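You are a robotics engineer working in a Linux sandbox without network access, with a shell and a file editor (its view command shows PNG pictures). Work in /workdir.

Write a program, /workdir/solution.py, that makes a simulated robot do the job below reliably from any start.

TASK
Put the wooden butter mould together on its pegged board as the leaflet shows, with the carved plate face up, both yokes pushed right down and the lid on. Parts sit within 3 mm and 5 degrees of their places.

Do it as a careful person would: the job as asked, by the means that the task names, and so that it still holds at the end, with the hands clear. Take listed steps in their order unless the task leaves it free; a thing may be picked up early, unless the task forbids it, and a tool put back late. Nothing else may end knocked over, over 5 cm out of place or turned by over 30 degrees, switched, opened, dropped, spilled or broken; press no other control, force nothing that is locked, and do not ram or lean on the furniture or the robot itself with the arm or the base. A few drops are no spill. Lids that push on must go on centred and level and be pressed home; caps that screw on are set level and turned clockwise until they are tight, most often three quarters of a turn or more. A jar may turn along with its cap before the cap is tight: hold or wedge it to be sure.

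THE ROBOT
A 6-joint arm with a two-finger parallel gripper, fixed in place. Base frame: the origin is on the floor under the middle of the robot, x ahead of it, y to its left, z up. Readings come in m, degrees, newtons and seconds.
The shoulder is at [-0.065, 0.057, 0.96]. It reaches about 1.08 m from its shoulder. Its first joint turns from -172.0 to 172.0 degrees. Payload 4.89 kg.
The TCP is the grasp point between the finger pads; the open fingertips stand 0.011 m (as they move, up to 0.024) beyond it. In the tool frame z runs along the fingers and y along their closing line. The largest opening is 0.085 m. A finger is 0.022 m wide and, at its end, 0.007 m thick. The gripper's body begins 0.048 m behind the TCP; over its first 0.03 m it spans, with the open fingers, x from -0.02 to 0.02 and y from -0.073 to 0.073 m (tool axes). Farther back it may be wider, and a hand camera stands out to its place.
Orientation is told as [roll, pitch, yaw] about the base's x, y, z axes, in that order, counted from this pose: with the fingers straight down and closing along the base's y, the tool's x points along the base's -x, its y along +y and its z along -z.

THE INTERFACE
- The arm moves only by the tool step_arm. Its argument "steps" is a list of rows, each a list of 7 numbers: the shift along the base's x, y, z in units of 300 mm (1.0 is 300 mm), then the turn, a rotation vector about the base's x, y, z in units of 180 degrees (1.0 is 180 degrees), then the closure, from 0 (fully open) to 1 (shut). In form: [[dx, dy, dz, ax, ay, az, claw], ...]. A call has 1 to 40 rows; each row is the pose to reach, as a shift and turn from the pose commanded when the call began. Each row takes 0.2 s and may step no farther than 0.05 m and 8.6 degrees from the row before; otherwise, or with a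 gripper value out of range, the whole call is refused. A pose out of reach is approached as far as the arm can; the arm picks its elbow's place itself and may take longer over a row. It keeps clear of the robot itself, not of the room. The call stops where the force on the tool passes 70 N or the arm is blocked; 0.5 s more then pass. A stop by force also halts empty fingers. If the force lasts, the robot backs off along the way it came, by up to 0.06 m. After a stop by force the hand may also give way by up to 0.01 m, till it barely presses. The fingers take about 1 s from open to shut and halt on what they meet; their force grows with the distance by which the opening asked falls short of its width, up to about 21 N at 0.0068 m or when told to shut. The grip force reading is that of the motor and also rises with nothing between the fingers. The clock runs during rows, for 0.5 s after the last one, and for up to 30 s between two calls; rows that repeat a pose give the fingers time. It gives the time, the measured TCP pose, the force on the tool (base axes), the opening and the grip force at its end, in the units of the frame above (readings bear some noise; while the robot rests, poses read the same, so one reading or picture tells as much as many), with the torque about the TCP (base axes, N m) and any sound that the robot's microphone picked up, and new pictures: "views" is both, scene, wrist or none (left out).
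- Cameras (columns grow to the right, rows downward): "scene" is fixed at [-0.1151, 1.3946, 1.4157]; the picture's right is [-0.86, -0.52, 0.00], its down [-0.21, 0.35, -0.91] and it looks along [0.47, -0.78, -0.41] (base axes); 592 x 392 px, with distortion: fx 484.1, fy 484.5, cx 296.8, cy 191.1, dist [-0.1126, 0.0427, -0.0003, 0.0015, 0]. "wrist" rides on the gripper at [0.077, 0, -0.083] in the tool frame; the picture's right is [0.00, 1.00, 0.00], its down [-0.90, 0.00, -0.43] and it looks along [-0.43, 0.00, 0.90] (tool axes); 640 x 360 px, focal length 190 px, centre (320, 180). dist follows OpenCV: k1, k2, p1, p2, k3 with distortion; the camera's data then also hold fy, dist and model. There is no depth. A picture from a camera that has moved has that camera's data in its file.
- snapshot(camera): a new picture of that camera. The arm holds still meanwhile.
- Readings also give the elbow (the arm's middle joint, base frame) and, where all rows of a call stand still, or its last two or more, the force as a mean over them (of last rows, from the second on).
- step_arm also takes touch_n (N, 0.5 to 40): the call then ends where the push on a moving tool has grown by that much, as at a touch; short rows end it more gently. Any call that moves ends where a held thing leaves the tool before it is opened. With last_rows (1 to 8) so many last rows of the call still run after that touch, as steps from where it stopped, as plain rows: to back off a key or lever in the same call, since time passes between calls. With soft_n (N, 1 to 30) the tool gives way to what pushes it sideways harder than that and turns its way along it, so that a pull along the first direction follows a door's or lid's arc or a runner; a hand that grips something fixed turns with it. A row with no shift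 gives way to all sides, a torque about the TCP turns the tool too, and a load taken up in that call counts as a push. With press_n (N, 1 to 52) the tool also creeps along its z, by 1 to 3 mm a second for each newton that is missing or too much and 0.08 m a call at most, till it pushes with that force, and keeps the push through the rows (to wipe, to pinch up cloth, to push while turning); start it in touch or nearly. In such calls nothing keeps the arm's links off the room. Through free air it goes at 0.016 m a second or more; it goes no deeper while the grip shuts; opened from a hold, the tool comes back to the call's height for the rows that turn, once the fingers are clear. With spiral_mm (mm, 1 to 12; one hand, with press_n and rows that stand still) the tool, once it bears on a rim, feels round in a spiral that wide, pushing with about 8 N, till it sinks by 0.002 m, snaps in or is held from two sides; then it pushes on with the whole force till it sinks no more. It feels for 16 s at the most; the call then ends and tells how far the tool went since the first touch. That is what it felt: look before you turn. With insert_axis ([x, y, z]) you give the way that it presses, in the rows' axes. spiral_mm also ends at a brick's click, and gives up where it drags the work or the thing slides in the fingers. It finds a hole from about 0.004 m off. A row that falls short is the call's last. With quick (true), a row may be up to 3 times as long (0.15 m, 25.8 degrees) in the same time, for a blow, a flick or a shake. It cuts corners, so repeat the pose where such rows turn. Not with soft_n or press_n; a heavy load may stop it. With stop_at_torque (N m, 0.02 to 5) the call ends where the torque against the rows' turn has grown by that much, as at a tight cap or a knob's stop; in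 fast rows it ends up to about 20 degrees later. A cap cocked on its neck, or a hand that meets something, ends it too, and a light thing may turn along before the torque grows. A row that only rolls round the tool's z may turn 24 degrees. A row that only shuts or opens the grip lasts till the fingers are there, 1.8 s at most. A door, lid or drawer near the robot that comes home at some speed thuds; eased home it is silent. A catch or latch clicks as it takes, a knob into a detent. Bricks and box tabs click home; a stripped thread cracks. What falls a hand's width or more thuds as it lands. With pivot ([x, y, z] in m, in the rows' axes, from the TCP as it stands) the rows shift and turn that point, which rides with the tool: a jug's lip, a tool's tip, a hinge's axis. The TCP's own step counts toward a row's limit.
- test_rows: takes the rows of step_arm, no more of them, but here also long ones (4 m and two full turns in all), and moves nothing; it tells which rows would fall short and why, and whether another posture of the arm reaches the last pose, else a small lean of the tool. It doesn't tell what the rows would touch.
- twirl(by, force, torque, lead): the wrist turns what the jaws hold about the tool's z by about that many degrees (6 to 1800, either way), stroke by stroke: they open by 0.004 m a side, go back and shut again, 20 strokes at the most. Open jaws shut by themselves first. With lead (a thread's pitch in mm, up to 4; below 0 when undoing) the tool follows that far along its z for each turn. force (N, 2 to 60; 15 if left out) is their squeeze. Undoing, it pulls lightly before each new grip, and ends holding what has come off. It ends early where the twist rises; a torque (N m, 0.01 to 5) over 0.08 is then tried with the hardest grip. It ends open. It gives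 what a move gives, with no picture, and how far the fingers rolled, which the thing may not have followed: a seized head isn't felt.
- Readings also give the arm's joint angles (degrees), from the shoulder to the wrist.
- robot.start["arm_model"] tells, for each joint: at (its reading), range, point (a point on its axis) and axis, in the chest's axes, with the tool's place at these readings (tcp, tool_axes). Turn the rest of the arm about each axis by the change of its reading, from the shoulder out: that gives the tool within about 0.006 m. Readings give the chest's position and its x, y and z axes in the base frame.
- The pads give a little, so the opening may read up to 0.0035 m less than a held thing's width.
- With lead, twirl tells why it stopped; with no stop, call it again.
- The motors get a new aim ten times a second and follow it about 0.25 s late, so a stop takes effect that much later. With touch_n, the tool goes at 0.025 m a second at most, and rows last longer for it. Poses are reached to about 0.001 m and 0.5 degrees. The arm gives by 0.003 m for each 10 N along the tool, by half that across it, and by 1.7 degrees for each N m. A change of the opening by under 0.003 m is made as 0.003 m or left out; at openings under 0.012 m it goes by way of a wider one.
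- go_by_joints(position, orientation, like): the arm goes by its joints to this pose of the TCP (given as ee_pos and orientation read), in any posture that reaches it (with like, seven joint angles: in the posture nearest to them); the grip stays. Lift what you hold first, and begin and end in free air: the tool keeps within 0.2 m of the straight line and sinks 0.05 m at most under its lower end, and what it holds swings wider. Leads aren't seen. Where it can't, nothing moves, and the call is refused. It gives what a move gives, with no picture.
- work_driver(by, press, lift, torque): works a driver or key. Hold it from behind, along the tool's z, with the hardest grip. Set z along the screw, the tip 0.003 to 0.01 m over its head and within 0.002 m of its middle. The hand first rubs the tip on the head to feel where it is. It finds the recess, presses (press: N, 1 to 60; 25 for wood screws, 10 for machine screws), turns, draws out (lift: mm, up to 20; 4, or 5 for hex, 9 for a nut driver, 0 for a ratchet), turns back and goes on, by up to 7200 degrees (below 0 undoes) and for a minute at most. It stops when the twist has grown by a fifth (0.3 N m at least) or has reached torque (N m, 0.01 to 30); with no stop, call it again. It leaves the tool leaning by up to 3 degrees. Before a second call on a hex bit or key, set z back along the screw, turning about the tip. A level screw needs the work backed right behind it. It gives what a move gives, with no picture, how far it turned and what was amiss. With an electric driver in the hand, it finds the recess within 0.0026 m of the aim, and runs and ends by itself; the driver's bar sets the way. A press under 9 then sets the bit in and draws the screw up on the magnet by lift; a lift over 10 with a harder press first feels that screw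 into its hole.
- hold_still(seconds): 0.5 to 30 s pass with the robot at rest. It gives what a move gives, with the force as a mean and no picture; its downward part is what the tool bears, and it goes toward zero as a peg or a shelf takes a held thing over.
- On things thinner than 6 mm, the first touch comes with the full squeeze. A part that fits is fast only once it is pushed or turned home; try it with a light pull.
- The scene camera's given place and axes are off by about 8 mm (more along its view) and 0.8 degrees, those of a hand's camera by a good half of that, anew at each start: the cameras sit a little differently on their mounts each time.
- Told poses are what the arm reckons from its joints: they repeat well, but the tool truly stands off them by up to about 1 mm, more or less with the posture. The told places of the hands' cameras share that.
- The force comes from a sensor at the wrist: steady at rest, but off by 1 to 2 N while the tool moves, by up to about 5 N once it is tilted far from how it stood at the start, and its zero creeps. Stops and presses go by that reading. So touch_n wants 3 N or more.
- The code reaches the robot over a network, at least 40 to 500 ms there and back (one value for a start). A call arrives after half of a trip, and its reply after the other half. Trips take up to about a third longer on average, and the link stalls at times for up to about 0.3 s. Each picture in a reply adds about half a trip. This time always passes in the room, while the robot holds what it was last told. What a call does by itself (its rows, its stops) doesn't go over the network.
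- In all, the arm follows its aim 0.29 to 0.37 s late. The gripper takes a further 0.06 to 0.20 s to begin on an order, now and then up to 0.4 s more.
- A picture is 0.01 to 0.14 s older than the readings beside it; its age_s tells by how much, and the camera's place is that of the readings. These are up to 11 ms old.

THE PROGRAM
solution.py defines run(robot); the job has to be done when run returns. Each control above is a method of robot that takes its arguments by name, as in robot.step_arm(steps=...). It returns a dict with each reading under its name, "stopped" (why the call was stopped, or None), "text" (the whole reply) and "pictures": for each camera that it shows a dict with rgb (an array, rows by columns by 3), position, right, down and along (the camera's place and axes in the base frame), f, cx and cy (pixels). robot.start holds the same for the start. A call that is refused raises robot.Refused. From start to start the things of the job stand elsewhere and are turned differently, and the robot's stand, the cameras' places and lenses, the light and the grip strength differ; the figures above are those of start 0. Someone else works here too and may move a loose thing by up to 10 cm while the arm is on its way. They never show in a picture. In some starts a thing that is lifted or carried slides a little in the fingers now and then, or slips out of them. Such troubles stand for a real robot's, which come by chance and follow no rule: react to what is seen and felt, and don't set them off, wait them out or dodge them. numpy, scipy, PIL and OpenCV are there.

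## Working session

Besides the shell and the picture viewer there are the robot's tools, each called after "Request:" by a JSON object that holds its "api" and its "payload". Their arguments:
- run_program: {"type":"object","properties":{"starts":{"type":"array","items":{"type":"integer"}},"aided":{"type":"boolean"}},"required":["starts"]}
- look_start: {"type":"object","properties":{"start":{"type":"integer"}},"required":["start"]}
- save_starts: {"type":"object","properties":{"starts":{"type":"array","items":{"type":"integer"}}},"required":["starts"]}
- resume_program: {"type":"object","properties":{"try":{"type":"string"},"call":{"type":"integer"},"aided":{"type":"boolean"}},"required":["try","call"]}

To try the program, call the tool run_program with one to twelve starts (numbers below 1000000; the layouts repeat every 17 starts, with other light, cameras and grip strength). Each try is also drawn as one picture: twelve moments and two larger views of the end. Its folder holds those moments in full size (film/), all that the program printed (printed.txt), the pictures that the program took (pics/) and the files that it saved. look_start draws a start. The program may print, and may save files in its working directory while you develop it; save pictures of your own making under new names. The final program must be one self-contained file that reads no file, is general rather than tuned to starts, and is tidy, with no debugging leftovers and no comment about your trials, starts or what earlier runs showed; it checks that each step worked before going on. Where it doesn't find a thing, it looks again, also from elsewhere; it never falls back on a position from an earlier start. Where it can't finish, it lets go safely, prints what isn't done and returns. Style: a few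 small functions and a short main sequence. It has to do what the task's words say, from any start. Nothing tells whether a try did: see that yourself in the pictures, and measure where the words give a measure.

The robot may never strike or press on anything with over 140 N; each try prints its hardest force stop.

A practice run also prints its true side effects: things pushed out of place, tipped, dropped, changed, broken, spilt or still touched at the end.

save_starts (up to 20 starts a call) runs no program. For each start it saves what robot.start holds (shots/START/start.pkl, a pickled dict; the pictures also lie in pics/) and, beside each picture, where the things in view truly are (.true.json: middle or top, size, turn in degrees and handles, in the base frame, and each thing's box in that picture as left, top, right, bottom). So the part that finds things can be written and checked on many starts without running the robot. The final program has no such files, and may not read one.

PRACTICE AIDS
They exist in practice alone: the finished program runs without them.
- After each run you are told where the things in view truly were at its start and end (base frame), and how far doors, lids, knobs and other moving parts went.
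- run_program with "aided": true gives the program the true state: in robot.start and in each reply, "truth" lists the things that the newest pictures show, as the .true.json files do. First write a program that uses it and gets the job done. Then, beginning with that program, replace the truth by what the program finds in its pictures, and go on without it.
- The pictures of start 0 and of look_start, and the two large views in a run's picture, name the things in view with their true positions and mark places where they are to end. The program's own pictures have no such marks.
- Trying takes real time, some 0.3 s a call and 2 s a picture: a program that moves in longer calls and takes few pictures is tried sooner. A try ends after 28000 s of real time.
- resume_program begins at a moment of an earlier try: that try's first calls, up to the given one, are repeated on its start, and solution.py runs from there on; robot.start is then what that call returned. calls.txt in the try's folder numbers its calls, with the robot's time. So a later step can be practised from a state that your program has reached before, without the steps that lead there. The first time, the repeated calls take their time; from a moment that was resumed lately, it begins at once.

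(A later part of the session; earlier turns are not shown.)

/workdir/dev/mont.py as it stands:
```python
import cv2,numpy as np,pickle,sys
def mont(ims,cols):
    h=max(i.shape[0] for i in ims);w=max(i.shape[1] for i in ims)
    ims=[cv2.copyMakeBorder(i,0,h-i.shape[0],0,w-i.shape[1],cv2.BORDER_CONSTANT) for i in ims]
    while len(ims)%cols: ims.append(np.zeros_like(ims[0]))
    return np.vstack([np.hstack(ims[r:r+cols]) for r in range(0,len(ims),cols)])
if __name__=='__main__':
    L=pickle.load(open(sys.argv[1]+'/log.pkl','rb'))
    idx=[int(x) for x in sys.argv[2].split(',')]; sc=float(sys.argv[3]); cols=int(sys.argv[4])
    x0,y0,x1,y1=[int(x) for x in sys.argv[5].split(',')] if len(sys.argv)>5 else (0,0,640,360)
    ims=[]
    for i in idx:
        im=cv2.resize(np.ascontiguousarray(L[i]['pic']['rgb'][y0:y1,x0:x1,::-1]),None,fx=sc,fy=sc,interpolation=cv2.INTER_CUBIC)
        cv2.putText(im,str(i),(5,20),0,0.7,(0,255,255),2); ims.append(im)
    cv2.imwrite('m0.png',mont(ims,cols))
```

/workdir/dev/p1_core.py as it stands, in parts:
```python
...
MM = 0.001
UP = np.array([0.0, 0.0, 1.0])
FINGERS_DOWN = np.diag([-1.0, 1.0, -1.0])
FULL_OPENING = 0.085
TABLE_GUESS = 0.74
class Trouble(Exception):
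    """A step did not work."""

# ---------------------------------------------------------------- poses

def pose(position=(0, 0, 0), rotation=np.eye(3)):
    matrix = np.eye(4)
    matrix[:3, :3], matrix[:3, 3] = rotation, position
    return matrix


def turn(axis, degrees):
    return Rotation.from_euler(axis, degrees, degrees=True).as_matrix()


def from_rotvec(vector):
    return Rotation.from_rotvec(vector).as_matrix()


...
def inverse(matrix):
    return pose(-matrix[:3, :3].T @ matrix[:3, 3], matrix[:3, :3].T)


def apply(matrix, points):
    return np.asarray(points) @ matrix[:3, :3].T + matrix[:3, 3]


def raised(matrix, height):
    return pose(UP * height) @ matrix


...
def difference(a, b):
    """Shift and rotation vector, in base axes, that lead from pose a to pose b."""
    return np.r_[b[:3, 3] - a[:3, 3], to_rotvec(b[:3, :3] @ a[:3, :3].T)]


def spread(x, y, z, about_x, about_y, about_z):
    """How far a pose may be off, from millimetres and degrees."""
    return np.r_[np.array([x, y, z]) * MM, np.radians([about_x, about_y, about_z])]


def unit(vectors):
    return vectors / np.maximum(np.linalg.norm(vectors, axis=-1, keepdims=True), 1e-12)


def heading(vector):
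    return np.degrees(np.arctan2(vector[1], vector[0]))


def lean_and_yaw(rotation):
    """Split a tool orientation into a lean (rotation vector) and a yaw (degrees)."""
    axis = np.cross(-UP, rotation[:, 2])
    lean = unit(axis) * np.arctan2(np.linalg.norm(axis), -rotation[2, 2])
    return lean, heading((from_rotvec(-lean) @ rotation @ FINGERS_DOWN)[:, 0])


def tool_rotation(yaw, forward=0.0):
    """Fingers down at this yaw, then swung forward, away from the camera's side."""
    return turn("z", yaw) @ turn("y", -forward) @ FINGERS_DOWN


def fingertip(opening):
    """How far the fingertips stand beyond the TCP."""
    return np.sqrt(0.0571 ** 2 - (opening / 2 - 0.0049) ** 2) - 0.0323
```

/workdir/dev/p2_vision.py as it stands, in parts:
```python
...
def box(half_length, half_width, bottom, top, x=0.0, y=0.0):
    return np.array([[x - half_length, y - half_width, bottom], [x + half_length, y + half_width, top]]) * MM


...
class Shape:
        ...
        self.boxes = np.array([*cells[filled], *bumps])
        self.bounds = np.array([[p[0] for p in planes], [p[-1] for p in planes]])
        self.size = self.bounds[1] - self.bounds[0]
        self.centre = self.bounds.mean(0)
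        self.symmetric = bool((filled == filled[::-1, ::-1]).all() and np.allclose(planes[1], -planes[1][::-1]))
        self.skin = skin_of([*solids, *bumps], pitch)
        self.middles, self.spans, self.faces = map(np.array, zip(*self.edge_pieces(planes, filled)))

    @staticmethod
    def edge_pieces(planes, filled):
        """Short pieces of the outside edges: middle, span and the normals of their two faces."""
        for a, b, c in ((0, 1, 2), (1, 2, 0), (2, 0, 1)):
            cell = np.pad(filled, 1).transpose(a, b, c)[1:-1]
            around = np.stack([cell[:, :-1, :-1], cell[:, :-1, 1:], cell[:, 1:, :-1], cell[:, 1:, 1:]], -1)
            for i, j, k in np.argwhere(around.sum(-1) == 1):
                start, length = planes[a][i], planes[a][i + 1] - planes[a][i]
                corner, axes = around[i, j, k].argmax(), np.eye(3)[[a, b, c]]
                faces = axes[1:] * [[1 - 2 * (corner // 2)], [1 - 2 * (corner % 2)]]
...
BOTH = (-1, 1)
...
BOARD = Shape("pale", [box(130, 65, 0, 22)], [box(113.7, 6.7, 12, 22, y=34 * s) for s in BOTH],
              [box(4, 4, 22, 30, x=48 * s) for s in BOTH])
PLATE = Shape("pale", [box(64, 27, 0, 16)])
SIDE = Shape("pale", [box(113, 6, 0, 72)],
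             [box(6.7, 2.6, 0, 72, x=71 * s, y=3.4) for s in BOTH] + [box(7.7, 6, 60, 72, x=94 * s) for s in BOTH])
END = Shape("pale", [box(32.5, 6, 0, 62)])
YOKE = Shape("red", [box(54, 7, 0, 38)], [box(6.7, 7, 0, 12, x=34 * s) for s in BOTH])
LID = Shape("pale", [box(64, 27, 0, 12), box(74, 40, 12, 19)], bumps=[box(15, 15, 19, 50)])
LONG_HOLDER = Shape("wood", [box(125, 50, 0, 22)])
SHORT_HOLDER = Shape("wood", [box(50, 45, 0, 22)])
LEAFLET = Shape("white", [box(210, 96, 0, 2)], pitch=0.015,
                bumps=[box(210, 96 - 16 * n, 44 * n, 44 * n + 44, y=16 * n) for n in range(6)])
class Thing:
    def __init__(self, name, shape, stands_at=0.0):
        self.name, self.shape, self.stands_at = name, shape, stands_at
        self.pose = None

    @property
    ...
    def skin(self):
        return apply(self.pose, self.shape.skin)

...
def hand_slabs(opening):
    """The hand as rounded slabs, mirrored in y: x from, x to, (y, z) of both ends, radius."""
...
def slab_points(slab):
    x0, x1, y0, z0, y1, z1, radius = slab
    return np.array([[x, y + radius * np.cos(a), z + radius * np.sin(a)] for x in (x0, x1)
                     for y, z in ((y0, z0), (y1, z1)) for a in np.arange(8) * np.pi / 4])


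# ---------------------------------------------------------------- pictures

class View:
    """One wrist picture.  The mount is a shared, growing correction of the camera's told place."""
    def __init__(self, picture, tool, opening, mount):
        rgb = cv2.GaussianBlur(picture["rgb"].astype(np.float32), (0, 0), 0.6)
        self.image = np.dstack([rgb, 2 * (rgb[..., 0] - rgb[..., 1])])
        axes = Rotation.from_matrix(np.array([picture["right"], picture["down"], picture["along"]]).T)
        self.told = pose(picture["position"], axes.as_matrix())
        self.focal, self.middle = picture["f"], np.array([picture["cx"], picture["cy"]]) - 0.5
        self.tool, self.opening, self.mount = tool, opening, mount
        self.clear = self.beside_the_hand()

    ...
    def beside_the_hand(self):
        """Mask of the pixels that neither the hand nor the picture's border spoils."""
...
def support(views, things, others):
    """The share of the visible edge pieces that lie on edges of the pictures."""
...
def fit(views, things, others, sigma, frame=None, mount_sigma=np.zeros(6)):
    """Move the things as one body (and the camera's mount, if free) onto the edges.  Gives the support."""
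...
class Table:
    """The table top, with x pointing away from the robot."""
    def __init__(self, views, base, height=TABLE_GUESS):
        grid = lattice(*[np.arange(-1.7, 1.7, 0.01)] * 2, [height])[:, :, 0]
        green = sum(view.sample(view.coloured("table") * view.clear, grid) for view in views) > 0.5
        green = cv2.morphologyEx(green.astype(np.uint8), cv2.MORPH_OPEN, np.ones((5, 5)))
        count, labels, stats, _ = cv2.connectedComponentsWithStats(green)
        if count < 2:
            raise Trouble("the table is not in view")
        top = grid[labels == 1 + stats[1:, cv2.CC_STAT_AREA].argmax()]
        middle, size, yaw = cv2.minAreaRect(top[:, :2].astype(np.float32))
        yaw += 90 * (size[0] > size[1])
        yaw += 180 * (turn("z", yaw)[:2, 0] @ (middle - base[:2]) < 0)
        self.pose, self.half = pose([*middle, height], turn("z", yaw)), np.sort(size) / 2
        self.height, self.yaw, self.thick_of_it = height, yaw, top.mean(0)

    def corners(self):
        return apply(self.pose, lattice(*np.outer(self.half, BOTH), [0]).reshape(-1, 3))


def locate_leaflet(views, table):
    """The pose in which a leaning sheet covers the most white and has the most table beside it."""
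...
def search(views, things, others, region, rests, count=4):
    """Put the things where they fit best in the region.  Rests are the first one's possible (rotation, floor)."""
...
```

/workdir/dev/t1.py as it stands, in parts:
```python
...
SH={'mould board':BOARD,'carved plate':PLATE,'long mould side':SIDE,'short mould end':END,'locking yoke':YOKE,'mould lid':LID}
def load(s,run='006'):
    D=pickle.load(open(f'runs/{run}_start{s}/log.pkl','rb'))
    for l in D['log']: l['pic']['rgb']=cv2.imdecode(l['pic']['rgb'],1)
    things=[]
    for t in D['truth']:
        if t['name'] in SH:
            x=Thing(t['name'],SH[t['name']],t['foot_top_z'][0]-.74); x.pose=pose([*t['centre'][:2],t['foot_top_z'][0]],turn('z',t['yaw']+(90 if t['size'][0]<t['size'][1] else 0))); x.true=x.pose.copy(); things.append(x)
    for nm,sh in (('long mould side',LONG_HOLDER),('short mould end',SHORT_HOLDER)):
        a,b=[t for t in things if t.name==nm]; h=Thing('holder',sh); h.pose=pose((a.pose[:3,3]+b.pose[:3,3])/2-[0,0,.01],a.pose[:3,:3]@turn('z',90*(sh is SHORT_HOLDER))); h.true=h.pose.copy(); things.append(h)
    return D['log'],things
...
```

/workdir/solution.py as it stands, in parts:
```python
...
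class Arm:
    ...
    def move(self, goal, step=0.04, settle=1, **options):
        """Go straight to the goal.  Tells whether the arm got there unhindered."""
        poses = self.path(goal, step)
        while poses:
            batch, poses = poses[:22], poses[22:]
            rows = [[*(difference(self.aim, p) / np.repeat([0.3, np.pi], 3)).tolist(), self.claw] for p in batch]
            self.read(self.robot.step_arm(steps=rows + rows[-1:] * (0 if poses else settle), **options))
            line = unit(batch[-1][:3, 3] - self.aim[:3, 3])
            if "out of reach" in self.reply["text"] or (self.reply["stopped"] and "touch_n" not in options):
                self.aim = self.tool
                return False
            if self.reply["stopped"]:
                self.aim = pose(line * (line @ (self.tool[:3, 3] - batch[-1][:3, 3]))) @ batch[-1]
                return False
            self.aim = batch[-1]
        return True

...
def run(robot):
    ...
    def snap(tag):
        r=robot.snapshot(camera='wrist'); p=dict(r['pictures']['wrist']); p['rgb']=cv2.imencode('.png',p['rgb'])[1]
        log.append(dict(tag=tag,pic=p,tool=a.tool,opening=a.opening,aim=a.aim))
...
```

```bash
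cd /workdir; cat > dev/p3_arm.py <<'E'


# ---------------------------------------------------------------- the arm

class Arm:
    """Straight moves to absolute poses, and the arm's reach."""

    JOINTS = [0, 1, 3, 4, 5, 6]

    def __init__(self, robot):
        self.robot = robot
        model = robot.start["arm_model"]
        chest = pose(robot.start["chest position"], np.array(robot.start["chest axes"]).T)
        self.points = apply(chest, model["point"])[self.JOINTS]
        self.axes = np.array(model["axis"])[self.JOINTS] @ chest[:3, :3].T
        self.home_joints = np.array(model["at"])[self.JOINTS]
        self.limits = np.array(model["range"])[self.JOINTS] + np.array([[5], [5], [14], [5], [5], [4]]) * [1, -1]
        self.base = self.points[0] * [1, 1, 0]
        self.claw = 0.0
        self.read(robot.start)
        self.home = self.aim = self.tool

    def read(self, reply):
        self.reply = reply
        self.tool = pose(reply["ee_pos"], turn("xyz", reply["orientation"]) @ FINGERS_DOWN)
        self.joints = np.array(reply["joint angles"])[self.JOINTS]
        self.opening = reply["grip_width"]

    def outward(self, position):
        return unit((position - self.base) * [1, 1, 0])

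    def forward(self, joints):
        """The tool's pose, and the joints' axes and places, at these joint angles."""
        motion, axes, points = np.eye(4), [], []
        for point, axis, angle in zip(self.points, self.axes, np.radians(joints - self.home_joints)):
            axes.append(motion[:3, :3] @ axis)
            points.append(apply(motion, point))
            rotation = cv2.Rodrigues(unit(axis) * angle)[0]
            motion = motion @ pose(point - rotation @ point, rotation)
        return motion @ self.home, np.array(axes), np.array(points)

    def solve(self, goal):
        """Joint angles for a tool pose, or None where it is out of easy reach."""
        swing = heading(self.outward(goal[:3, 3])) - 12
        joints = np.array([swing, 25, 90, 115, 90, swing - lean_and_yaw(goal[:3, :3])[1]], float)
        for _ in range(20):
            tool, axes, points = self.forward(joints)
            error = difference(tool, goal)
            if np.abs(error).max() < 3e-4:
                joints[5] = wrapped(joints[5])
                inside = (joints > self.limits[:, 0]) & (joints < self.limits[:, 1])
                return joints if inside.all() and 25 < joints[4] < 155 else None
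            rates = np.hstack([np.cross(axes, tool[:3, 3] - points), axes])
            change = np.degrees(np.linalg.solve(rates @ rates.T + 1e-4 * np.eye(6), rates @ error))
            joints += change * min(1, 25 / np.abs(change).max())
        return None

    def within_reach(self, goal):
        """The goal, drawn towards the middle of the arm's range as far as need be."""
        way = self.outward(goal[:3, 3]) * np.sign(0.55 - np.linalg.norm((goal[:3, 3] - self.base)[:2]))
        drawn = (pose(way * distance) @ goal for distance in np.arange(0, 0.3, 0.02))
        return next((p for p in drawn if self.solve(p) is not None), None)

    def path(self, start, goal, step):
        """Poses from the start to the goal, turning the way that the wrist allows."""
        (lean0, yaw0), (lean1, yaw1) = lean_and_yaw(start[:3, :3]), lean_and_yaw(goal[:3, :3])
        swing = wrapped(heading(self.outward(goal[:3, 3])) - heading(self.outward(start[:3, 3])))
        twist = wrapped(yaw1 - yaw0)
        if abs(twist) + abs(swing) > 5:
            rolls = [self.solve(end) for end in (start, goal)]
            rolls = [self.joints[5] if joints is None else joints[5] for joints in rolls]
            twist += 360 * round((swing + rolls[0] - rolls[1] - twist) / 360)
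        shift = goal[:3, 3] - start[:3, 3]
        angle = np.hypot(twist, np.degrees(np.linalg.norm(lean1 - lean0)))
        count = int(max(1, np.ceil(np.linalg.norm(shift) / step), np.ceil(angle / 7)))
        return [pose(start[:3, 3] + t * shift,
                     from_rotvec(lean0 + t * (lean1 - lean0)) @ tool_rotation(yaw0 + t * twist))
                for t in np.linspace(0, 1, count + 1)[1:]]

    def follow(self, poses, settle=1, **options):
        """Go through these poses.  Tells whether the arm got to the last one unhindered."""
        while poses:
            batch, poses = poses[:22], poses[22:]
            rows = [[*(difference(self.aim, p) / np.repeat([0.3, np.pi], 3)).tolist(), self.claw] for p in batch]
            self.read(self.robot.step_arm(steps=rows + rows[-1:] * (0 if poses else settle), **options))
            line = unit(batch[-1][:3, 3] - self.aim[:3, 3])
            if "out of reach" in self.reply["text"] or (self.reply["stopped"] and "touch_n" not in options):
                self.aim = self.tool
                return False
            if self.reply["stopped"]:
                self.aim = pose(line * (line @ (self.tool[:3, 3] - batch[-1][:3, 3]))) @ batch[-1]
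                return False
            self.aim = batch[-1]
        return True

    def move(self, goal, step=0.04, settle=1):
        if not self.follow(self.path(self.aim, goal, step), settle):
            raise Trouble(f"the arm stopped short ({self.reply['stopped'] or 'out of reach'})")

    def feel(self, goal, force=5.0, step=0.005):
        """Go slowly towards the goal.  Tells whether the tool touched something."""
        return not self.follow(self.path(self.aim, goal, step), settle=0, touch_n=force)

    def creep(self, goal, height, steps=6):
        """Sink to the goal from this height above it, steering out the stiction of the joints."""
        bias = np.zeros(6)
        for left in np.linspace(height, 0, steps):
            wanted = raised(goal, left)
            self.move(pose(wanted[:3, 3] + bias[:3], from_rotvec(bias[3:]) @ wanted[:3, :3]))
            error = difference(self.tool, wanted)
            trace("creep", error)
            bias += np.clip(error, -0.004, 0.004) * (0.5 if left == height else 1.0)

    def grip(self, opening):
        self.claw = float(np.clip(1 - opening / FULL_OPENING, 0, 1))
        self.follow([self.aim], settle=2)
E
cat > dev/p4_bench.py <<'E'


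# ---------------------------------------------------------------- the bench

GOOD_FIT = 0.72
SLIGHTLY = spread(1, 1, 0.3, 0, 0, 0.6)
SOMEWHAT = spread(5, 5, 0.5, 0, 0, 3)
HOLDER_FLOOR = 0.010
PARTS_TOP = 0.10


def filled_holder(name, shape, holder, yaw):
    """Two like parts standing face to face in their holder."""
    twins = [Thing(name, shape, pose(rotation=turn("z", yaw + flip)) @ pose([0, -0.029, HOLDER_FLOOR]))
             for flip in (0, 180)]
    return twins + [Thing("holder", holder)]


class Bench:
    """The robot and what it knows of the table.  Things that move together form a group."""

    def __init__(self, robot):
        self.robot, self.arm, self.mount = robot, Arm(robot), np.eye(4)
        self.views = [View(robot.start["pictures"]["wrist"], self.arm.tool, self.arm.opening, self.mount)]
        self.camera_in_hand = inverse(self.arm.tool) @ self.views[0].told
        self.table = Table(self.views, self.arm.base)
        self.mould, self.leaflet = [Thing("board", BOARD)], Thing("leaflet", LEAFLET)
        self.groups = [self.mould, [Thing("lid", LID)], [Thing("plate", PLATE)],
                       filled_holder("long side", SIDE, LONG_HOLDER, 0), filled_holder("end", END, SHORT_HOLDER, 90),
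                       [Thing("yoke", YOKE)], [Thing("yoke", YOKE)]]
        self.held, self.in_hand = None, None

    def others(self, *things):
        """All things whose places are known, but for these."""
        return [t for t in [self.leaflet, *itertools.chain(*self.groups)] if t.found and t not in things]

    def set_apart(self, thing):
        for group in self.groups:
            group[:] = [t for t in group if t is not thing]
        self.groups = [group for group in self.groups if group] + [[thing]]

    def look(self):
        picture = self.robot.snapshot(camera="wrist")["pictures"]["wrist"]
        view = View(picture, camera_pose(picture) @ inverse(self.camera_in_hand), self.arm.opening, self.mount)
        if self.held:
            self.held.pose = view.tool @ self.in_hand
            view.load = self.held.skin
        trace("view", view)
        return view

    def refit(self, views, things, sigma, **options):
        score = fit(views, things, self.others(*things), sigma, **options)
        trace("fit", things, score)
        return score

    # ------------------------------------------------------------ keeping clear

    def gap(self, tool, opening, ignore=(), load=None):
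        """The least distance from the hand, and from a load (shape, pose in the hand), to the things."""
        near = [t.skin for t in self.others(self.held, *ignore) if np.linalg.norm(t.centre - tool[:3, 3]) < 0.55]
        points = apply(inverse(tool), np.vstack([*near, UP * 9]))
        gap = hand_distance(points, opening)
        return min(gap, load[0].distance(apply(inverse(load[1]), points))) if load else gap

    def headroom(self, tool, opening, load=None):
        """How high the lowest point of the hand, or of its load, is above the table."""
        points = np.vstack([slab_points(slab) * [1, side, 1] for slab in hand_slabs(opening) for side in BOTH])
        points = np.vstack([points, apply(load[1], load[0].skin)]) if load else points
        return apply(tool, points)[:, 2].min() - self.table.height

    def wrist_is_clear(self, tool):
        """Whether the arm reaches this pose with its wrist clear of walls, table and leaflet."""
        joints = self.arm.solve(tool)
        if joints is None:
            return False
        wrist = np.vstack([self.arm.forward(joints)[2][3:], apply(tool, [0, 0, -0.24])])
        things = np.vstack([t.skin[::7] for t in self.others(self.held)] + [UP * 9])
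        return (min(self.table.inset(point) for point in wrist) > 0.05 and wrist[:, 2].min() > self.table.height + 0.08
                and np.linalg.norm(things[:, None] - wrist, axis=2).min() > 0.075)

    @property
    def load(self):
        return (self.held.shape, self.in_hand) if self.held else None

    def is_free(self, tool, margin=0.015):
        return self.gap(tool, self.arm.opening, load=self.load) > margin

    def travel(self, goal, step=0.04):
        """Go up, across above the parts and down to the goal."""
        arm = self.arm
        for headroom in PARTS_TOP + np.arange(0.012, 0.25, 0.03):
            ends = [arm.within_reach(raised(p, max(0, headroom - self.headroom(p, arm.opening, self.load))))
                    for p in (arm.aim, goal)]
            if any(end is None for end in ends):
                break
            across = arm.path(*ends, step)
            lift = max(headroom - self.headroom(p, arm.opening, self.load) for p in across)
            if lift < 0.03 + headroom - PARTS_TOP and all(self.is_free(p) for p in across[::2]):
                up, down = arm.path(arm.aim, ends[0], step), arm.path(ends[1], goal, step)
                if not arm.follow(up + across + down, settle=2):
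                    raise Trouble(f"the arm stopped short ({arm.reply['stopped'] or 'out of reach'})")
                return
        raise Trouble("there is no clear way for the hand")

    def look_from(self, goals):
        """Pictures from those of these poses that are reachable and clear."""
        views = []
        for goal in map(self.arm.within_reach, goals):
            if goal is not None and self.is_free(goal, 0.025) and self.wrist_is_clear(goal):
                self.travel(goal)
                views.append(self.look())
        return views

    # ------------------------------------------------------------ finding things

    def survey(self, round_number=0):
        """Pictures of the whole table, from other places in each round."""
        table, twist = self.table, (0, 45, -45)[round_number % 3]
        height = 0.32 + 0.06 * bool(self.held)
        spots = [(-0.14, 0.27), (-0.14, 0), (-0.14, -0.27), (0.08, -0.27), (0.08, 0), (0.08, 0.27)]
        spots = [apply(table.pose, [x - 0.08 * bool(twist), y, height]) for x, y in spots]
        if np.linalg.norm(spots[-1] - self.arm.aim[:3, 3]) < np.linalg.norm(spots[0] - self.arm.aim[:3, 3]):
            spots.reverse()
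        return self.look_from(pose(spot, tool_rotation(table.yaw + twist)) for spot in spots)

    def find_table(self):
        arm = self.arm
        arm.move(raised(arm.aim, max(0, TABLE_GUESS + 0.32 - arm.aim[2, 3])))
        for twist in (0, 60, -60):
            middle = self.table.middle
            self.views += self.look_from([pose(middle + 0.32 * UP, tool_rotation(heading(arm.outward(middle)) + twist))])
            self.table = Table(self.views, arm.base)

    def calibrate(self, views):
        """Find the camera's true mount and the table's height from views all round the board."""
        board = self.mould[0]
        azimuth = heading(self.arm.outward(board.centre)) - 12
        angles = ((0, 0, 0.26), (-90, 0, 0.21), (-90, 25, 0.23), (0, 25, 0.23), (90, 25, 0.23), (90, 0, 0.21))
        close = self.look_from(self.aimed_at(board.centre, azimuth + yaw, *rest) for yaw, *rest in angles)
        if len(close) < 3 or self.refit(close, self.mould, spread(8, 8, 3, 0, 0, 2),
                                        mount_sigma=spread(4, 4, 6, 0.5, 0.5, 0.5)) < GOOD_FIT:
            self.mount[:] = np.eye(4)
            return False
        for view in close + views:
            view.clear = view.beside_the_hand()
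        seen = [view for view in views if support([view], self.mould, []) > 0.5]
        self.refit(close + seen, self.mould, spread(1, 1, 1, 0, 0, 0.5), mount_sigma=spread(1, 1, 1, 0.3, 0.3, 0.3))
        self.table = Table(self.views + views, self.arm.base, board.pose[2, 3])
        return True

    def aimed_at(self, target, yaw, forward, distance):
        """A tool pose from which the target shows above the fingers."""
        rotation = tool_rotation(yaw, forward)
        return pose(target - rotation @ (self.camera_in_hand[:3, 3] + distance * np.array([-0.31, 0, 0.95])), rotation)

    def get_bearings(self):
        """Find the table, the leaflet and the board, and calibrate the camera on the board."""
        self.find_table()
        for round_number in range(3):
            views = self.survey(round_number)
            self.leaflet.pose, self.leaflet.found = locate_leaflet(views, self.table), True
            score = search(views, self.mould, [self.leaflet], self.table.corners(), [(np.eye(3), self.table.height)], 2)
            if score > 0.4 and self.calibrate(views):
                self.mould[0].found = True
                return views
        raise Trouble("the board was not found")

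    def find(self, views, group, fallen):
        """Search the table for a group.  A single part may also have fallen over."""
        lead, height = group[0], self.table.height
        in_holder = lead.shape in (SIDE, END)
        rests = [(np.eye(3), height + HOLDER_FLOOR)] * in_holder
        if len(group) == 1 or not in_holder:
            rests += [(np.eye(3), height)]
        score = search(views, group, self.others(*group), self.table.corners(), rests)
        if score < 0.85 and fallen and len(group) == 1 and group is not self.mould:
            rests += [(turn(axis, angle), height) for axis, angle in (("x", 90), ("x", -90), ("y", 90), ("x", 180))]
            score = search(views, group, self.others(*group), self.table.corners(), rests)
        trace("fit", group, score)
        return score > GOOD_FIT

    def take_stock(self, views=None):
        """Check where all things are, and search for those that are new or have moved."""
        for round_number in range(3):
            views = views if views and not round_number else self.survey(round_number)
            for group in self.groups:
                if group[0].found and group[0] is not self.held:
                    found = self.refit(views, group, SOMEWHAT) > GOOD_FIT
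                    for thing in group:
                        thing.found = found
            for group in [group for group in self.groups if not group[0].found]:
                found = self.find(views, group, fallen=round_number > 0 or group[0].handled)
                for thing in group:
                    thing.found = found
            if all(group[0].found for group in self.groups):
                return
E
cat > dev/p5_job.py <<'E'


# ---------------------------------------------------------------- taking hold

# Per part: the width gripped, the height of the fingertips on it, and how far above its place it meets the mould.
GRIPS = {PLATE: (0.054, 0.004, 0.008), SIDE: (0.012, 0.047, 0.010), END: (0.012, 0.042, 0.062),
         YOKE: (0.014, 0.026, 0.012), LID: (0.030, 0.030, 0.012)}


class Hold:
    """A way to grip a part: the tool's pose in the part's frame, and the openings."""

    def __init__(self, tips, approach, closing, width):
        axes = np.array([np.cross(closing, approach), closing, approach], float).T
        self.pose = pose(tips - fingertip(width) * axes[:, 2], axes)
        self.width, self.open = width, min(width + 0.024, FULL_OPENING)


def upright_holds(part):
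    width, height, _ = GRIPS[part.shape]
    return [Hold(UP * height, -UP, [0, side, 0], width) for side in BOTH]


def backed_off(tool, distance):
    return tool @ pose([0, 0, -distance])


def is_workable(bench, part, place, hold, opening):
    """Whether the hand can come to the part at this place and hold it so."""
    tool = place @ hold.pose
    return (bench.headroom(tool, hold.width) > 1.5 * MM and bench.gap(tool, opening, [part]) > 1.5 * MM
            and all(bench.wrist_is_clear(backed_off(tool, distance)) for distance in (0, 0.06)))


def sight(bench, things, sigma):
    """Take a picture and fit the things to it."""
    view = bench.look()
    if bench.refit([view], things, sigma) < GOOD_FIT:
        raise Lost(f"the {things[0].name} is not where it was")
    return view


def take(bench, part, hold):
    """Grip the part and lift it a little."""
    arm = bench.arm
    arm.grip(hold.open)
    bench.travel(backed_off(part.pose @ hold.pose, 0.06))
    sight(bench, [part], SOMEWHAT)
    goal = part.pose @ hold.pose
    arm.move(backed_off(goal, 0.04))
    if arm.feel(goal):
        raise Lost(f"the fingers met something on the way to the {part.name}")
    sight(bench, [part], SOMEWHAT / 2)
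    if np.abs(difference(goal, part.pose @ hold.pose) / spread(3, 3, 3, 3, 3, 3)).max() > 1:
        raise Lost(f"the {part.name} has shifted")
    arm.creep(part.pose @ hold.pose, 0.0, steps=2)
    arm.grip(0)
    if abs(arm.opening - hold.width) > 0.004:
        arm.grip(hold.open)
        raise Lost(f"the fingers missed the {part.name}")
    bench.set_apart(part)
    bench.held, bench.in_hand, part.handled = part, inverse(arm.tool) @ part.pose, True
    square_up(bench, hold)
    arm.move(raised(arm.aim, 0.016), step=0.008, settle=0)
    arm.move(backed_off(arm.aim, 0.02), step=0.015, settle=0)


def square_up(bench, hold):
    """The pads centre the part between them and lay its flat faces along theirs."""
    slip = difference(inverse(hold.pose), bench.in_hand) * [1, 0, 1, 0, 1, bench.held.shape is LID]
    bench.in_hand = pose(slip[:3]) @ pose(inverse(hold.pose)[:3, 3], from_rotvec(slip[3:]) @ hold.pose[:3, :3].T)


def gauge_held(bench, view, sigma):
    """Measure how the part lies in the hand."""
    if bench.refit([view], [bench.held], sigma, frame=view.tool) < 0.6:
        raise Trouble(f"the {bench.held.name} lies oddly in the hand")
    bench.in_hand = inverse(view.tool) @ bench.held.pose
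    trace("in hand", bench.in_hand)


def let_go(bench, margin=0.010):
    arm = bench.arm
    bench.held.pose = arm.tool @ bench.in_hand
    bench.held = None
    arm.grip(arm.opening + margin)
    arm.move(backed_off(arm.aim, 0.045), step=0.012)


# ---------------------------------------------------------------- fitting parts in

def frame_between(a, b):
    """Level axes midway between two points, with x from a to b."""
    return pose((a + b) / 2, turn("z", heading(b - a)))


def places(bench, shape):
    """The free places for a part of this shape, from where the parts under it really stand."""
    board = bench.mould[0].pose
    sides = [t.pose for t in bench.mould if t.shape is SIDE]
    ends = [t.pose[:3, 3] for t in bench.mould if t.shape is END]

    def across(x, z):
        """From one side to the other, at this distance from their middles."""
        return frame_between(*[apply(side, [x * np.sign(side[:3, 0] @ board[:3, 0]), 0, z]) for side in sides])

    if shape is SIDE:
        spots = [board @ pose(rotation=turn("z", flip)) @ pose([0, -0.034, 0.012]) for flip in (0, 180)]
    elif shape is PLATE:
        spots = [board @ pose([0, 0, 0.022])]
    elif shape is LID:
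        lid = frame_between(across(-0.071, 0.060)[:3, 3], across(0.071, 0.060)[:3, 3])
        spots = [lid @ pose([apply(inverse(lid), ends)[:, 0].mean(), 0, 0])]
    else:
        x, z = (0.071, 0.010) if shape is END else (0.094, 0.048)
        spots = [across(x * side, z) for side in BOTH]
    spots = [s for s in spots if all(np.linalg.norm(s[:3, 3] - t.pose[:3, 3]) > 0.02
                                     for t in bench.mould if t.shape is shape)]
    return [s @ pose(rotation=turn("z", flip)) for s in spots for flip in (0, 180)[:1 + shape.symmetric]]


def measure_place(bench, roughly, sigma):
    """Look at the mould and the held part together.  Gives the tool's pose that seats the part."""
    board, part = bench.mould[0], bench.held
    view = sight(bench, bench.mould, sigma)
    gauge_held(bench, view, spread(2, 0.3, 1.5, 0.1, 1, 3 if part.shape is LID else 0.3))
    guess = board.pose @ roughly
    place = min(places(bench, part.shape), key=lambda p: np.linalg.norm(difference(p, guess)))
    return place @ inverse(bench.in_hand)


def lower_into_place(bench, goal, entry):
    """Feel the part down from just above the rim.  Gives how far it stays above its place."""
    arm = bench.arm
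    arm.creep(raised(goal, entry + 0.003), 0.008)
    for force in (5, 12, 22):
        arm.feel(raised(arm.aim, goal[2, 3] - arm.tool[2, 3] - 0.004 - force * 0.0003), force, step=0.003)
        short = arm.tool[2, 3] - goal[2, 3]
        trace("short", short)
        if short < 0.0015 or short > entry - 0.003:
            break
    return short


def seat(bench, roughly):
    """Bring the held part to its place, given in the board's frame, and push it in."""
    arm, part = bench.arm, bench.held
    entry = GRIPS[part.shape][2]
    bench.travel(raised(bench.mould[0].pose @ roughly @ inverse(bench.in_hand), entry + 0.035), step=0.03)
    goal = measure_place(bench, roughly, SOMEWHAT)
    for x, y in ((0, 0), (0, 0), (0, 0.6), (0, -0.6), (0.7, 0), (-0.7, 0)):
        arm.move(raised(goal, entry + 0.013), step=0.015, settle=2)
        goal = measure_place(bench, roughly, SLIGHTLY * 2) @ pose([x * MM, y * MM, 0])
        if lower_into_place(bench, goal, entry) < 0.0025:
            return
        arm.move(raised(arm.aim, goal[2, 3] + entry + 0.006 - arm.tool[2, 3]), step=0.008)
    raise Trouble(f"the {part.name} does not go in")


def press_home(bench, part):
    """Push on the part's top with shut fingers."""
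    arm = bench.arm
    top = apply(part.pose, UP * part.shape.skin[:, 2].max())
    goal = pose(top + UP * fingertip(0), arm.aim[:3, :3])
    arm.move(raised(goal, 0.02))
    arm.grip(0)
    arm.move(raised(goal, 0.006))
    arm.feel(raised(goal, -0.02), force=30, step=0.003)
    trace("pressed", arm.tool[2, 3] - goal[2, 3])
    arm.move(raised(goal, 0.025), step=0.015)
    arm.grip(0.04)


def confirm(bench, part, roughly):
    """Check by a picture that the part sits in its place, and count it to the mould."""
    view = sight(bench, bench.mould, SLIGHTLY * 2)
    place = min(places(bench, part.shape), key=lambda p: np.linalg.norm(difference(p, bench.mould[0].pose @ roughly)))
    part.pose = place
    score = bench.refit([view], [part], spread(1, 1, 1, 0.3, 0.3, 0.7))
    trace("off", difference(place, part.pose))
    if score < GOOD_FIT or np.abs(difference(place, part.pose) / spread(2.5, 2.5, 2.5, 3, 3, 3)).max() > 1:
        raise Lost(f"the {part.name} does not sit right")
    part.pose = pose([*part.pose[:2, 3], place[2, 3]], turn("z", heading(part.pose[:3, 0])))
    bench.groups.remove([part])
    bench.mould.append(part)


def plan(bench, parts):
    """The part, hold and place that need the least turning of the wrist, or None."""
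    options = []
    for part in (p for p in parts if p.pose[2, 2] > 0.98):
        for hold, place in itertools.product(upright_holds(part), places(bench, part.shape)):
            if is_workable(bench, part, part.pose, hold, hold.open) and is_workable(bench, part, place, hold, hold.width):
                rolls = [bench.arm.solve(p @ hold.pose)[5] for p in (part.pose, place)]
                options.append((np.abs(rolls).sum(), part, hold, inverse(bench.mould[0].pose) @ place))
    return min(options, key=lambda option: option[0])[1:] if options else None


def add_part(bench, shape):
    """Fetch one part of this shape and fit it to the mould."""
    parts = [t for t in bench.others(*bench.mould) if t.shape is shape]
    chosen = plan(bench, parts)
    if not chosen:
        raise Trouble("no plan")
    part, hold, roughly = chosen
    take(bench, part, hold)
    seat(bench, roughly)
    let_go(bench, 0.008)
    if shape in (YOKE, LID):
        press_home(bench, part)
    confirm(bench, part, roughly)


def run(robot):
    bench = Bench(robot)
    trace("bench", bench)
    bench.take_stock(bench.get_bearings())
    for shape in (PLATE, SIDE, SIDE, END, END, YOKE, YOKE, LID):
        add_part(bench, shape)
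    bench.arm.move(raised(bench.arm.aim, 0.1))
E
python3 - <<'E'
s=open('/workdir/dev/p1_core.py').read()
s=s.replace('''# ---------------------------------------------------------------- poses
''','''class Lost(Trouble):
    """Something is not where it was thought to be."""


# ---------------------------------------------------------------- poses
''')
s=s.replace('''def heading(vector):''','''def wrapped(degrees):
    return (degrees + 180) % 360 - 180


def heading(vector):''')
open('/workdir/dev/p1_core.py','w').write(s)
s=open('/workdir/dev/p2_vision.py').read()
s=s.replace('''    def __init__(self, name, shape, stands_at=0.0):
        self.name, self.shape, self.stands_at = name, shape, stands_at
        self.pose = None
''','''    def __init__(self, name, shape, place=np.eye(4)):
        self.name, self.shape, self.pose = name, shape, place
        self.found = self.handled = False
''')
s=s.replace('''    @staticmethod
    def edge_pieces''','''    def distance(self, points):
        """The least distance of these points from the shape's outer box."""
        beyond = np.maximum(self.skin.min(0) - points, points - self.skin.max(0))
        return np.linalg.norm(np.maximum(beyond, 0), axis=1).min()

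    @staticmethod
    def edge_pieces''')
s=s.replace('''# ---------------------------------------------------------------- pictures
''','''def hand_distance(points, opening):
    """The least distance of these points, in the tool's frame, from the hand."""
    points = points[np.argsort(np.linalg.norm(points - [0.02, 0, -0.05], axis=1))[:6000]]
    x, profile, gaps = points[:, 0], np.c_[np.abs(points[:, 1]), points[:, 2]], []
    for x0, x1, y0, z0, y1, z1, radius in hand_slabs(opening):
        line, offsets = np.array([y1 - y0, z1 - z0]), profile - [y0, z0]
        beside = np.linalg.norm(offsets - np.outer(np.clip(offsets @ line / (line @ line), 0, 1), line), axis=1)
        gaps.append(np.hypot(np.maximum(np.maximum(x0 - x, x - x1), 0), np.maximum(beside - radius, 0)).min())
    return min(gaps)


# ---------------------------------------------------------------- pictures

def camera_pose(picture):
    axes = np.array([picture["right"], picture["down"], picture["along"]]).T
    return pose(picture["position"], Rotation.from_matrix(axes).as_matrix())

''')
s=s.replace('''        axes = Rotation.from_matrix(np.array([picture["right"], picture["down"], picture["along"]]).T)
        self.told = pose(picture["position"], axes.as_matrix())
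''','''        self.told = camera_pose(picture)
''')
s=s.replace('''        self.height, self.yaw, self.thick_of_it = height, yaw, top.mean(0)
''','''        self.height, self.yaw, self.middle = height, yaw, top.mean(0)
        stand = base[:2] + 0.25 * np.array(list(itertools.product(BOTH, BOTH)))
        self.room = cv2.convexHull(np.vstack([top[:, :2], stand]).astype(np.float32))

    def inset(self, point):
        """How far a point is inside the space between the robot and the table's far edges, where no wall can be."""
        return cv2.pointPolygonTest(self.room, tuple(point[:2].tolist()), True)
''')
open('/workdir/dev/p2_vision.py','w').write(s)
s=open('/workdir/dev/t1.py').read()
s=s.replace("x=Thing(t['name'],SH[t['name']],t['foot_top_z'][0]-.74)","x=Thing(t['name'],SH[t['name']])")
open('/workdir/dev/t1.py','w').write(s)
E
cat > dev/hooks.py <<'E'


# ======== practice hooks
import pickle, traceback, time
LOG=[]; CTX={}
def _f(d): return ' '.join(f'{v:.2f}' for v in np.r_[d[:3]*1e3,np.degrees(d[3:])])
def trace(kind,*a):
    b=CTX.get('bench')
    if kind=='bench': CTX['bench']=a[0]
    elif kind=='view':
        v=a[0]; LOG.append(dict(pic=CTX['pic'],tool=v.tool,opening=v.opening,mount=v.mount.copy(),held=b.held and b.held.name,fits=[],
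            things=[(t.name,SHAPES.index(t.shape),t.pose.copy(),t is b.held) for t in b.others()]))
    elif kind=='fit':
        ts,q=a; p=ts[0].pose
        if LOG: LOG[-1]['fits'].append(([(t.name,SHAPES.index(t.shape),t.pose.copy()) for t in ts],q))
        print(f'  [{len(LOG)-1}] fit {ts[0].name}x{len(ts)} {q:.2f} at {np.round(p[:3,3]*1e3,1).tolist()} yaw {heading(p[:3,0]):.2f} up {np.round(p[2,:3],2).tolist()}')
    elif kind=='in hand': print('     in hand',np.round(a[0][:3,3]*1e3,2).tolist(),np.round((np.degrees(Rotation.from_matrix(a[0][:3,:3]@np.diag([1,-1,-1.])).as_euler('xyz'))+90)%180-90,2).tolist())
    elif kind in('creep','off'): print('    ',kind,_f(a[0]))
    elif kind in('short','pressed'): print('    ',kind,round(a[0]*1e3,2),b.arm.reply['stopped'],b.arm.reply['ft_force'],b.arm.reply['moment'])
    else: print('    ',kind,*a)
SHAPES=[BOARD,PLATE,SIDE,END,YOKE,LID,LONG_HOLDER,SHORT_HOLDER,LEAFLET]
class Spy:
    def __init__(s,r): s.r=r; s.n=0
    def __getattr__(s,k):
        f=getattr(s.r,k)
        if not callable(f) or k=='Refused': return f
        def g(**kw):
            r=f(**kw); s.n+=1
            if k=='snapshot':
                p=dict(r['pictures']['wrist']); p['rgb']=cv2.imencode('.png',p['rgb'])[1]; p['call']=s.n; CTX['pic']=p
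            elif r.get('stopped') and 'touch_n' not in kw or 'heard' in r['text'].lower() or 'sound' in r['text'].lower() or 'out of reach' in r['text'] or (r.get('stopped') and 'touch' not in r['stopped']): print('  !! call',s.n,r['text'][:330].replace('\n',' | '))
            CTX['time']=r.get('time_s',CTX.get('time'))
            return r
        return g
_run=run
def run(robot):
    spy=Spy(robot); t0=time.process_time()
    try: _run(spy)
    except Exception: print(traceback.format_exc()[-900:])
    print('calls',spy.n,'pictures',len(LOG),'robot time',CTX.get('time'),'cpu',round(time.process_time()-t0))
    pickle.dump(LOG,open('log.pkl','wb'))
E
cat > dev/build.sh <<'E'
cd /workdir; cat dev/p1_core.py dev/p2_vision.py dev/p3_arm.py dev/p4_bench.py dev/p5_job.py $1 dev/hooks.py > solution.py; python3 -c "import solution"
E
sh dev/build.sh
```

```text
(no output)
```

Request:
{"api": "run_program", "payload": {"starts": [5]}}

```text
start 5: the program ran to its end; ended at 116 s after 68 calls; force stops 0; side effects: none; picture: runs/007_start5/film.png
truly, at the start (base frame, m): mould board middle [0.67, 0.144, 0.755], turned 4.0 degrees; carved plate middle [0.639, -0.298, 0.748], turned -166.0 degrees; long mould side middle [0.765, 0.396, 0.786], turned -80.0 degrees; short mould end middle [0.745, -0.04, 0.781], turned -92.0 degrees; locking yoke middle [0.629, 0.517, 0.759], turned 100.0 degrees; long mould side middle [0.822, 0.406, 0.786], turned 100.0 degrees; short mould end middle [0.743, -0.098, 0.781], turned -92.0 degrees; locking yoke middle [0.614, 0.334, 0.759], turned 78.0 degrees; mould lid middle [0.582, -0.102, 0.765], turned -9.0 degrees; short draining holder middle [0.744, -0.069, 0.751], turned -92.0 degrees; long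 draining holder middle [0.793, 0.401, 0.751], turned -80.0 degrees
truly, at the end (base frame, m): mould board middle [0.67, 0.144, 0.755], turned 4.0 degrees; carved plate middle [0.67, 0.144, 0.77], turned -176.0 degrees; long mould side middle [0.765, 0.396, 0.786], turned -80.0 degrees; short mould end middle [0.745, -0.04, 0.781], turned -92.0 degrees; locking yoke middle [0.629, 0.517, 0.759], turned 100.0 degrees; long mould side middle [0.822, 0.406, 0.786], turned 100.0 degrees; short mould end middle [0.743, -0.098, 0.781], turned -92.0 degrees; locking yoke middle [0.614, 0.334, 0.759], turned 78.0 degrees; mould lid middle [0.582, -0.102, 0.765], turned -9.0 degrees; long draining holder middle [0.793, 0.401, 0.751], turned -80.0 degrees; butter mould leaflet middle [1.03, 0.189, 0.873], turned -99.0 degrees
 0.04 -0.12 0.13 0.08 0.07 -0.07
     creep -0.06 -0.12 -0.07 0.08 0.07 -0.07
     creep -0.16 0.78 0.33 0.08 0.07 -0.07
     creep -0.06 -0.32 -0.07 0.08 0.07 -0.07
     creep 0.04 -0.22 -0.47 -0.41 -0.17 0.44
     creep 0.04 -0.12 0.23 0.08 0.07 -0.07
  !! call 53 time_s: 93.9 | ee_pos: [0.6709, 0.1432, 0.7863] | orientation: [-0.1, 0.2, 4.4] | ft_force: [0.2, 0.3, 0.6] | moment: [-0.06, 0.0, 0.0] | grip_width: 0.0536 | grasp_force: 38.4 | joint angles: [0.9, 34.6, 0.0, 101.3, 135.7, 90.1, -3.5] | elbow: [0.3011, 0.0109, 1.3099] | joints allow a turn about the tool's z of: [170.0, -170.0] | chest position: [
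     short -0.23 stopped in row 6: the force on the tool changed by as much as was asked; the commanded pose now lies on the row's line, as far along as the tool got [0.2, 0.3, 0.6] [-0.06, 0.0, 0.0]
  [19] fit boardx1 0.99 at [670.5, 143.6, 739.9] yaw 4.23 up [0.0, 0.0, 1.0]
  [19] fit platex1 0.99 at [670.4, 143.6, 761.6] yaw 4.40 up [0.0, -0.0, 1.0]
     off -0.11 0.03 -0.37 -0.01 -0.02 0.16
  [20] fit long sidex1 0.99 at [765.0, 395.9, 750.2] yaw -80.28 up [0.0, 0.0, 1.0]
  [21] fit long sidex1 0.98 at [765.0, 395.4, 750.2] yaw -80.27 up [0.0, 0.0, 1.0]
     creep 0.33 0.18 -0.36 -0.10 -0.02 0.13
     creep 0.33 0.18 -0.36 -0.10 -0.02 0.13
  !! call 68 time_s: 115.9 | ee_pos: [0.7587, 0.3814, 0.9247] | orientation: [-0.2, -0.2, 93.8] | ft_force: [0.0, 0.2, 0.2] | moment: [-0.02, -0.01, 0.0] | grip_width: 0.0 | grasp_force: 31.9 | joint angles: [18.9, 45.3, 0.0, 58.3, 103.9, 89.9, -74.9] | elbow: [0.3441, 0.104, 1.259] | joints allow a turn about the tool's z of: [250.0, -100.0] | chest position: 
Traceback (most recent call last):
  File "solution.py", line 1096, in run
    try: _run(spy)
         ~~~~^^^^^
  File "solution.py", line 1057, in run
    add_part(bench, shape)
    ~~~~~~~~^^^^^^^^^^^^^^
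  File "solution.py", line 1045, in add_part
    seat(bench, roughly)
    ~~~~^^^^^^^^^^^^^^^^
  File "solution.py", line 987, in seat
    bench.travel(raised(bench.mould[0].pose @ roughly @ inverse(bench.in_hand), entry + 0.035), step=0.03)
    ~~~~~~~~~~~~^^^^^^^^^^^^^^^^^^^^^^^^^^^^^^^^^^^^^^^^^^^^^^^^^^^^^^^^^^^^^^^^^^^^^^^^^^^^^^^^^^^^^^^^^^
  File "solution.py", line 743, in travel
    raise Trouble(f"the arm stopped short ({arm.reply['stopped'] or 'out of reach'})")
<run_path>.Trouble: the arm stopped short (stopped in row 4: the held thing left the tool; the commanded pose is now the measured one)

calls 68 pictures 22 robot time 115.9 cpu 12
```

```bash
cd /workdir; wc -l dev/p*.py solution.py; cut -c1-200 runs/007_start5/printed.txt | head -60; tail -12 runs/007_start5/calls.txt
```

```text
   102 dev/p1_core.py
   424 dev/p2_vision.py
   116 dev/p3_arm.py
   196 dev/p4_bench.py
   220 dev/p5_job.py
  1099 solution.py
  2157 total
  [14] fit boardx1 0.98 at [670.4, 143.6, 740.3] yaw 3.85 up [0.0, 0.0, 1.0]
  [14] fit boardx1 0.97 at [670.6, 143.6, 740.4] yaw 4.23 up [0.0, 0.0, 1.0]
  [14] fit boardx1 0.97 at [670.5, 143.6, 740.8] yaw 4.25 up [0.0, 0.0, 1.0]
  [14] fit lidx1 0.96 at [582.2, -101.8, 741.1] yaw 170.80 up [0.0, 0.0, 1.0]
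  [14] fit platex1 0.95 at [638.7, -297.0, 740.6] yaw 13.47 up [0.0, 0.0, 1.0]
  [14] fit long sidex3 0.91 at [822.1, 405.1, 750.4] yaw 99.67 up [0.0, 0.0, 1.0]
  [14] fit endx3 0.90 at [744.8, -39.8, 750.6] yaw 178.11 up [0.0, 0.0, 1.0]
  [14] fit yokex1 0.94 at [614.0, 333.7, 740.5] yaw 167.50 up [0.0, 0.0, 1.0]
  [14] fit yokex1 0.95 at [614.0, 333.7, 740.5] yaw 167.49 up [0.0, 0.0, 1.0]
  [15] fit platex1 0.92 at [640.2, -297.3, 740.2] yaw 13.55 up [0.0, 0.0, 1.0]
  [16] fit platex1 0.99 at [638.9, -297.6, 740.0] yaw 13.57 up [0.0, 0.0, 1.0]
     creep -0.18 0.29 0.10 -0.05 0.19 -0.03
     creep -0.18 0.19 0.20 -0.05 0.19 -0.03
  [17] fit boardx1 0.99 at [670.6, 143.7, 740.2] yaw 4.22 up [0.0, 0.0, 1.0]
  [17] fit platex1 0.95 at [670.6, 143.6, 805.0] yaw 4.13 up [0.01, 0.0, 1.0]
     in hand [0.12, 0.4, 24.6] [0.01, 0.5, 0.24]
  [18] fit boardx1 0.99 at [670.4, 143.6, 740.0] yaw 4.24 up [0.0, 0.0, 1.0]
  [18] fit platex1 0.99 at [670.2, 143.5, 782.9] yaw 4.30 up [0.0, -0.0, 1.0]
     in hand [0.15, 0.55, 24.51] [0.02, 0.46, 0.09]
     creep 0.04 -0.12 0.13 0.08 0.07 -0.07
     creep -0.06 -0.12 -0.07 0.08 0.07 -0.07
     creep -0.16 0.78 0.33 0.08 0.07 -0.07
     creep -0.06 -0.32 -0.07 0.08 0.07 -0.07
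     creep 0.04 -0.22 -0.47 -0.41 -0.17 0.44
     creep 0.04 -0.12 0.23 0.08 0.07 -0.07
  !! call 53 time_s: 93.9 | ee_pos: [0.6709, 0.1432, 0.7863] | orientation: [-0.1, 0.2, 4.4] | ft_force: [0.2, 0.3, 0.6] | moment: [-0.06, 0.0, 0.0] | grip_width: 0.0536 | grasp_force: 38.4 | joint an
     short -0.23 stopped in row 6: the force on the tool changed by as much as was asked; the commanded pose now lies on the row's line, as far along as the tool got [0.2, 0.3, 0.6] [-0.06, 0.0, 0.0]
  [19] fit boardx1 0.99 at [670.5, 143.6, 739.9] yaw 4.23 up [0.0, 0.0, 1.0]
  [19] fit platex1 0.99 at [670.4, 143.6, 761.6] yaw 4.40 up [0.0, -0.0, 1.0]
     off -0.11 0.03 -0.37 -0.01 -0.02 0.16
  [20] fit long sidex1 0.99 at [765.0, 395.9, 750.2] yaw -80.28 up [0.0, 0.0, 1.0]
  [21] fit long sidex1 0.98 at [765.0, 395.4, 750.2] yaw -80.27 up [0.0, 0.0, 1.0]
     creep 0.33 0.18 -0.36 -0.10 -0.02 0.13
     creep 0.33 0.18 -0.36 -0.10 -0.02 0.13
  !! call 68 time_s: 115.9 | ee_pos: [0.7587, 0.3814, 0.9247] | orientation: [-0.2, -0.2, 93.8] | ft_force: [0.0, 0.2, 0.2] | moment: [-0.02, -0.01, 0.0] | grip_width: 0.0 | grasp_force: 31.9 | joint 
Traceback (most recent call last):
  File "solution.py", line 1096, in run
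    try: _run(spy)
         ~~~~^^^^^
  File "solution.py", line 1057, in run
    add_part(bench, shape)
    ~~~~~~~~^^^^^^^^^^^^^^
  File "solution.py", line 1045, in add_part
    seat(bench, roughly)
    ~~~~^^^^^^^^^^^^^^^^
  File "solution.py", line 987, in seat
    bench.travel(raised(bench.mould[0].pose @ roughly @ inverse(bench.in_hand), entry + 0.035), step=0.03)
    ~~~~~~~~~~~~^^^^^^^^^^^^^^^^^^^^^^^^^^^^^^^^^^^^^^^^^^^^^^^^^^^^^^^^^^^^^^^^^^^^^^^^^^^^^^^^^^^^^^^^^^
  File "solution.py", line 743, in travel
    raise Trouble(f"the arm stopped short ({arm.reply['stopped'] or 'out of reach'})")
<run_path>.Trouble: the arm stopped short (stopped in row 4: the held thing left the tool; the commanded pose is now the measured one)

calls 68 pictures 22 robot time 115.9 cpu 12
57 99.3 s step_arm
58 103.8 s step_arm
59 104.1 s snapshot
60 105.2 s step_arm
61 107.8 s step_arm
62 107.8 s snapshot
63 109.0 s step_arm
64 110.1 s step_arm
65 112.0 s step_arm
66 113.3 s step_arm
67 114.4 s step_arm
68 115.9 s step_arm
```

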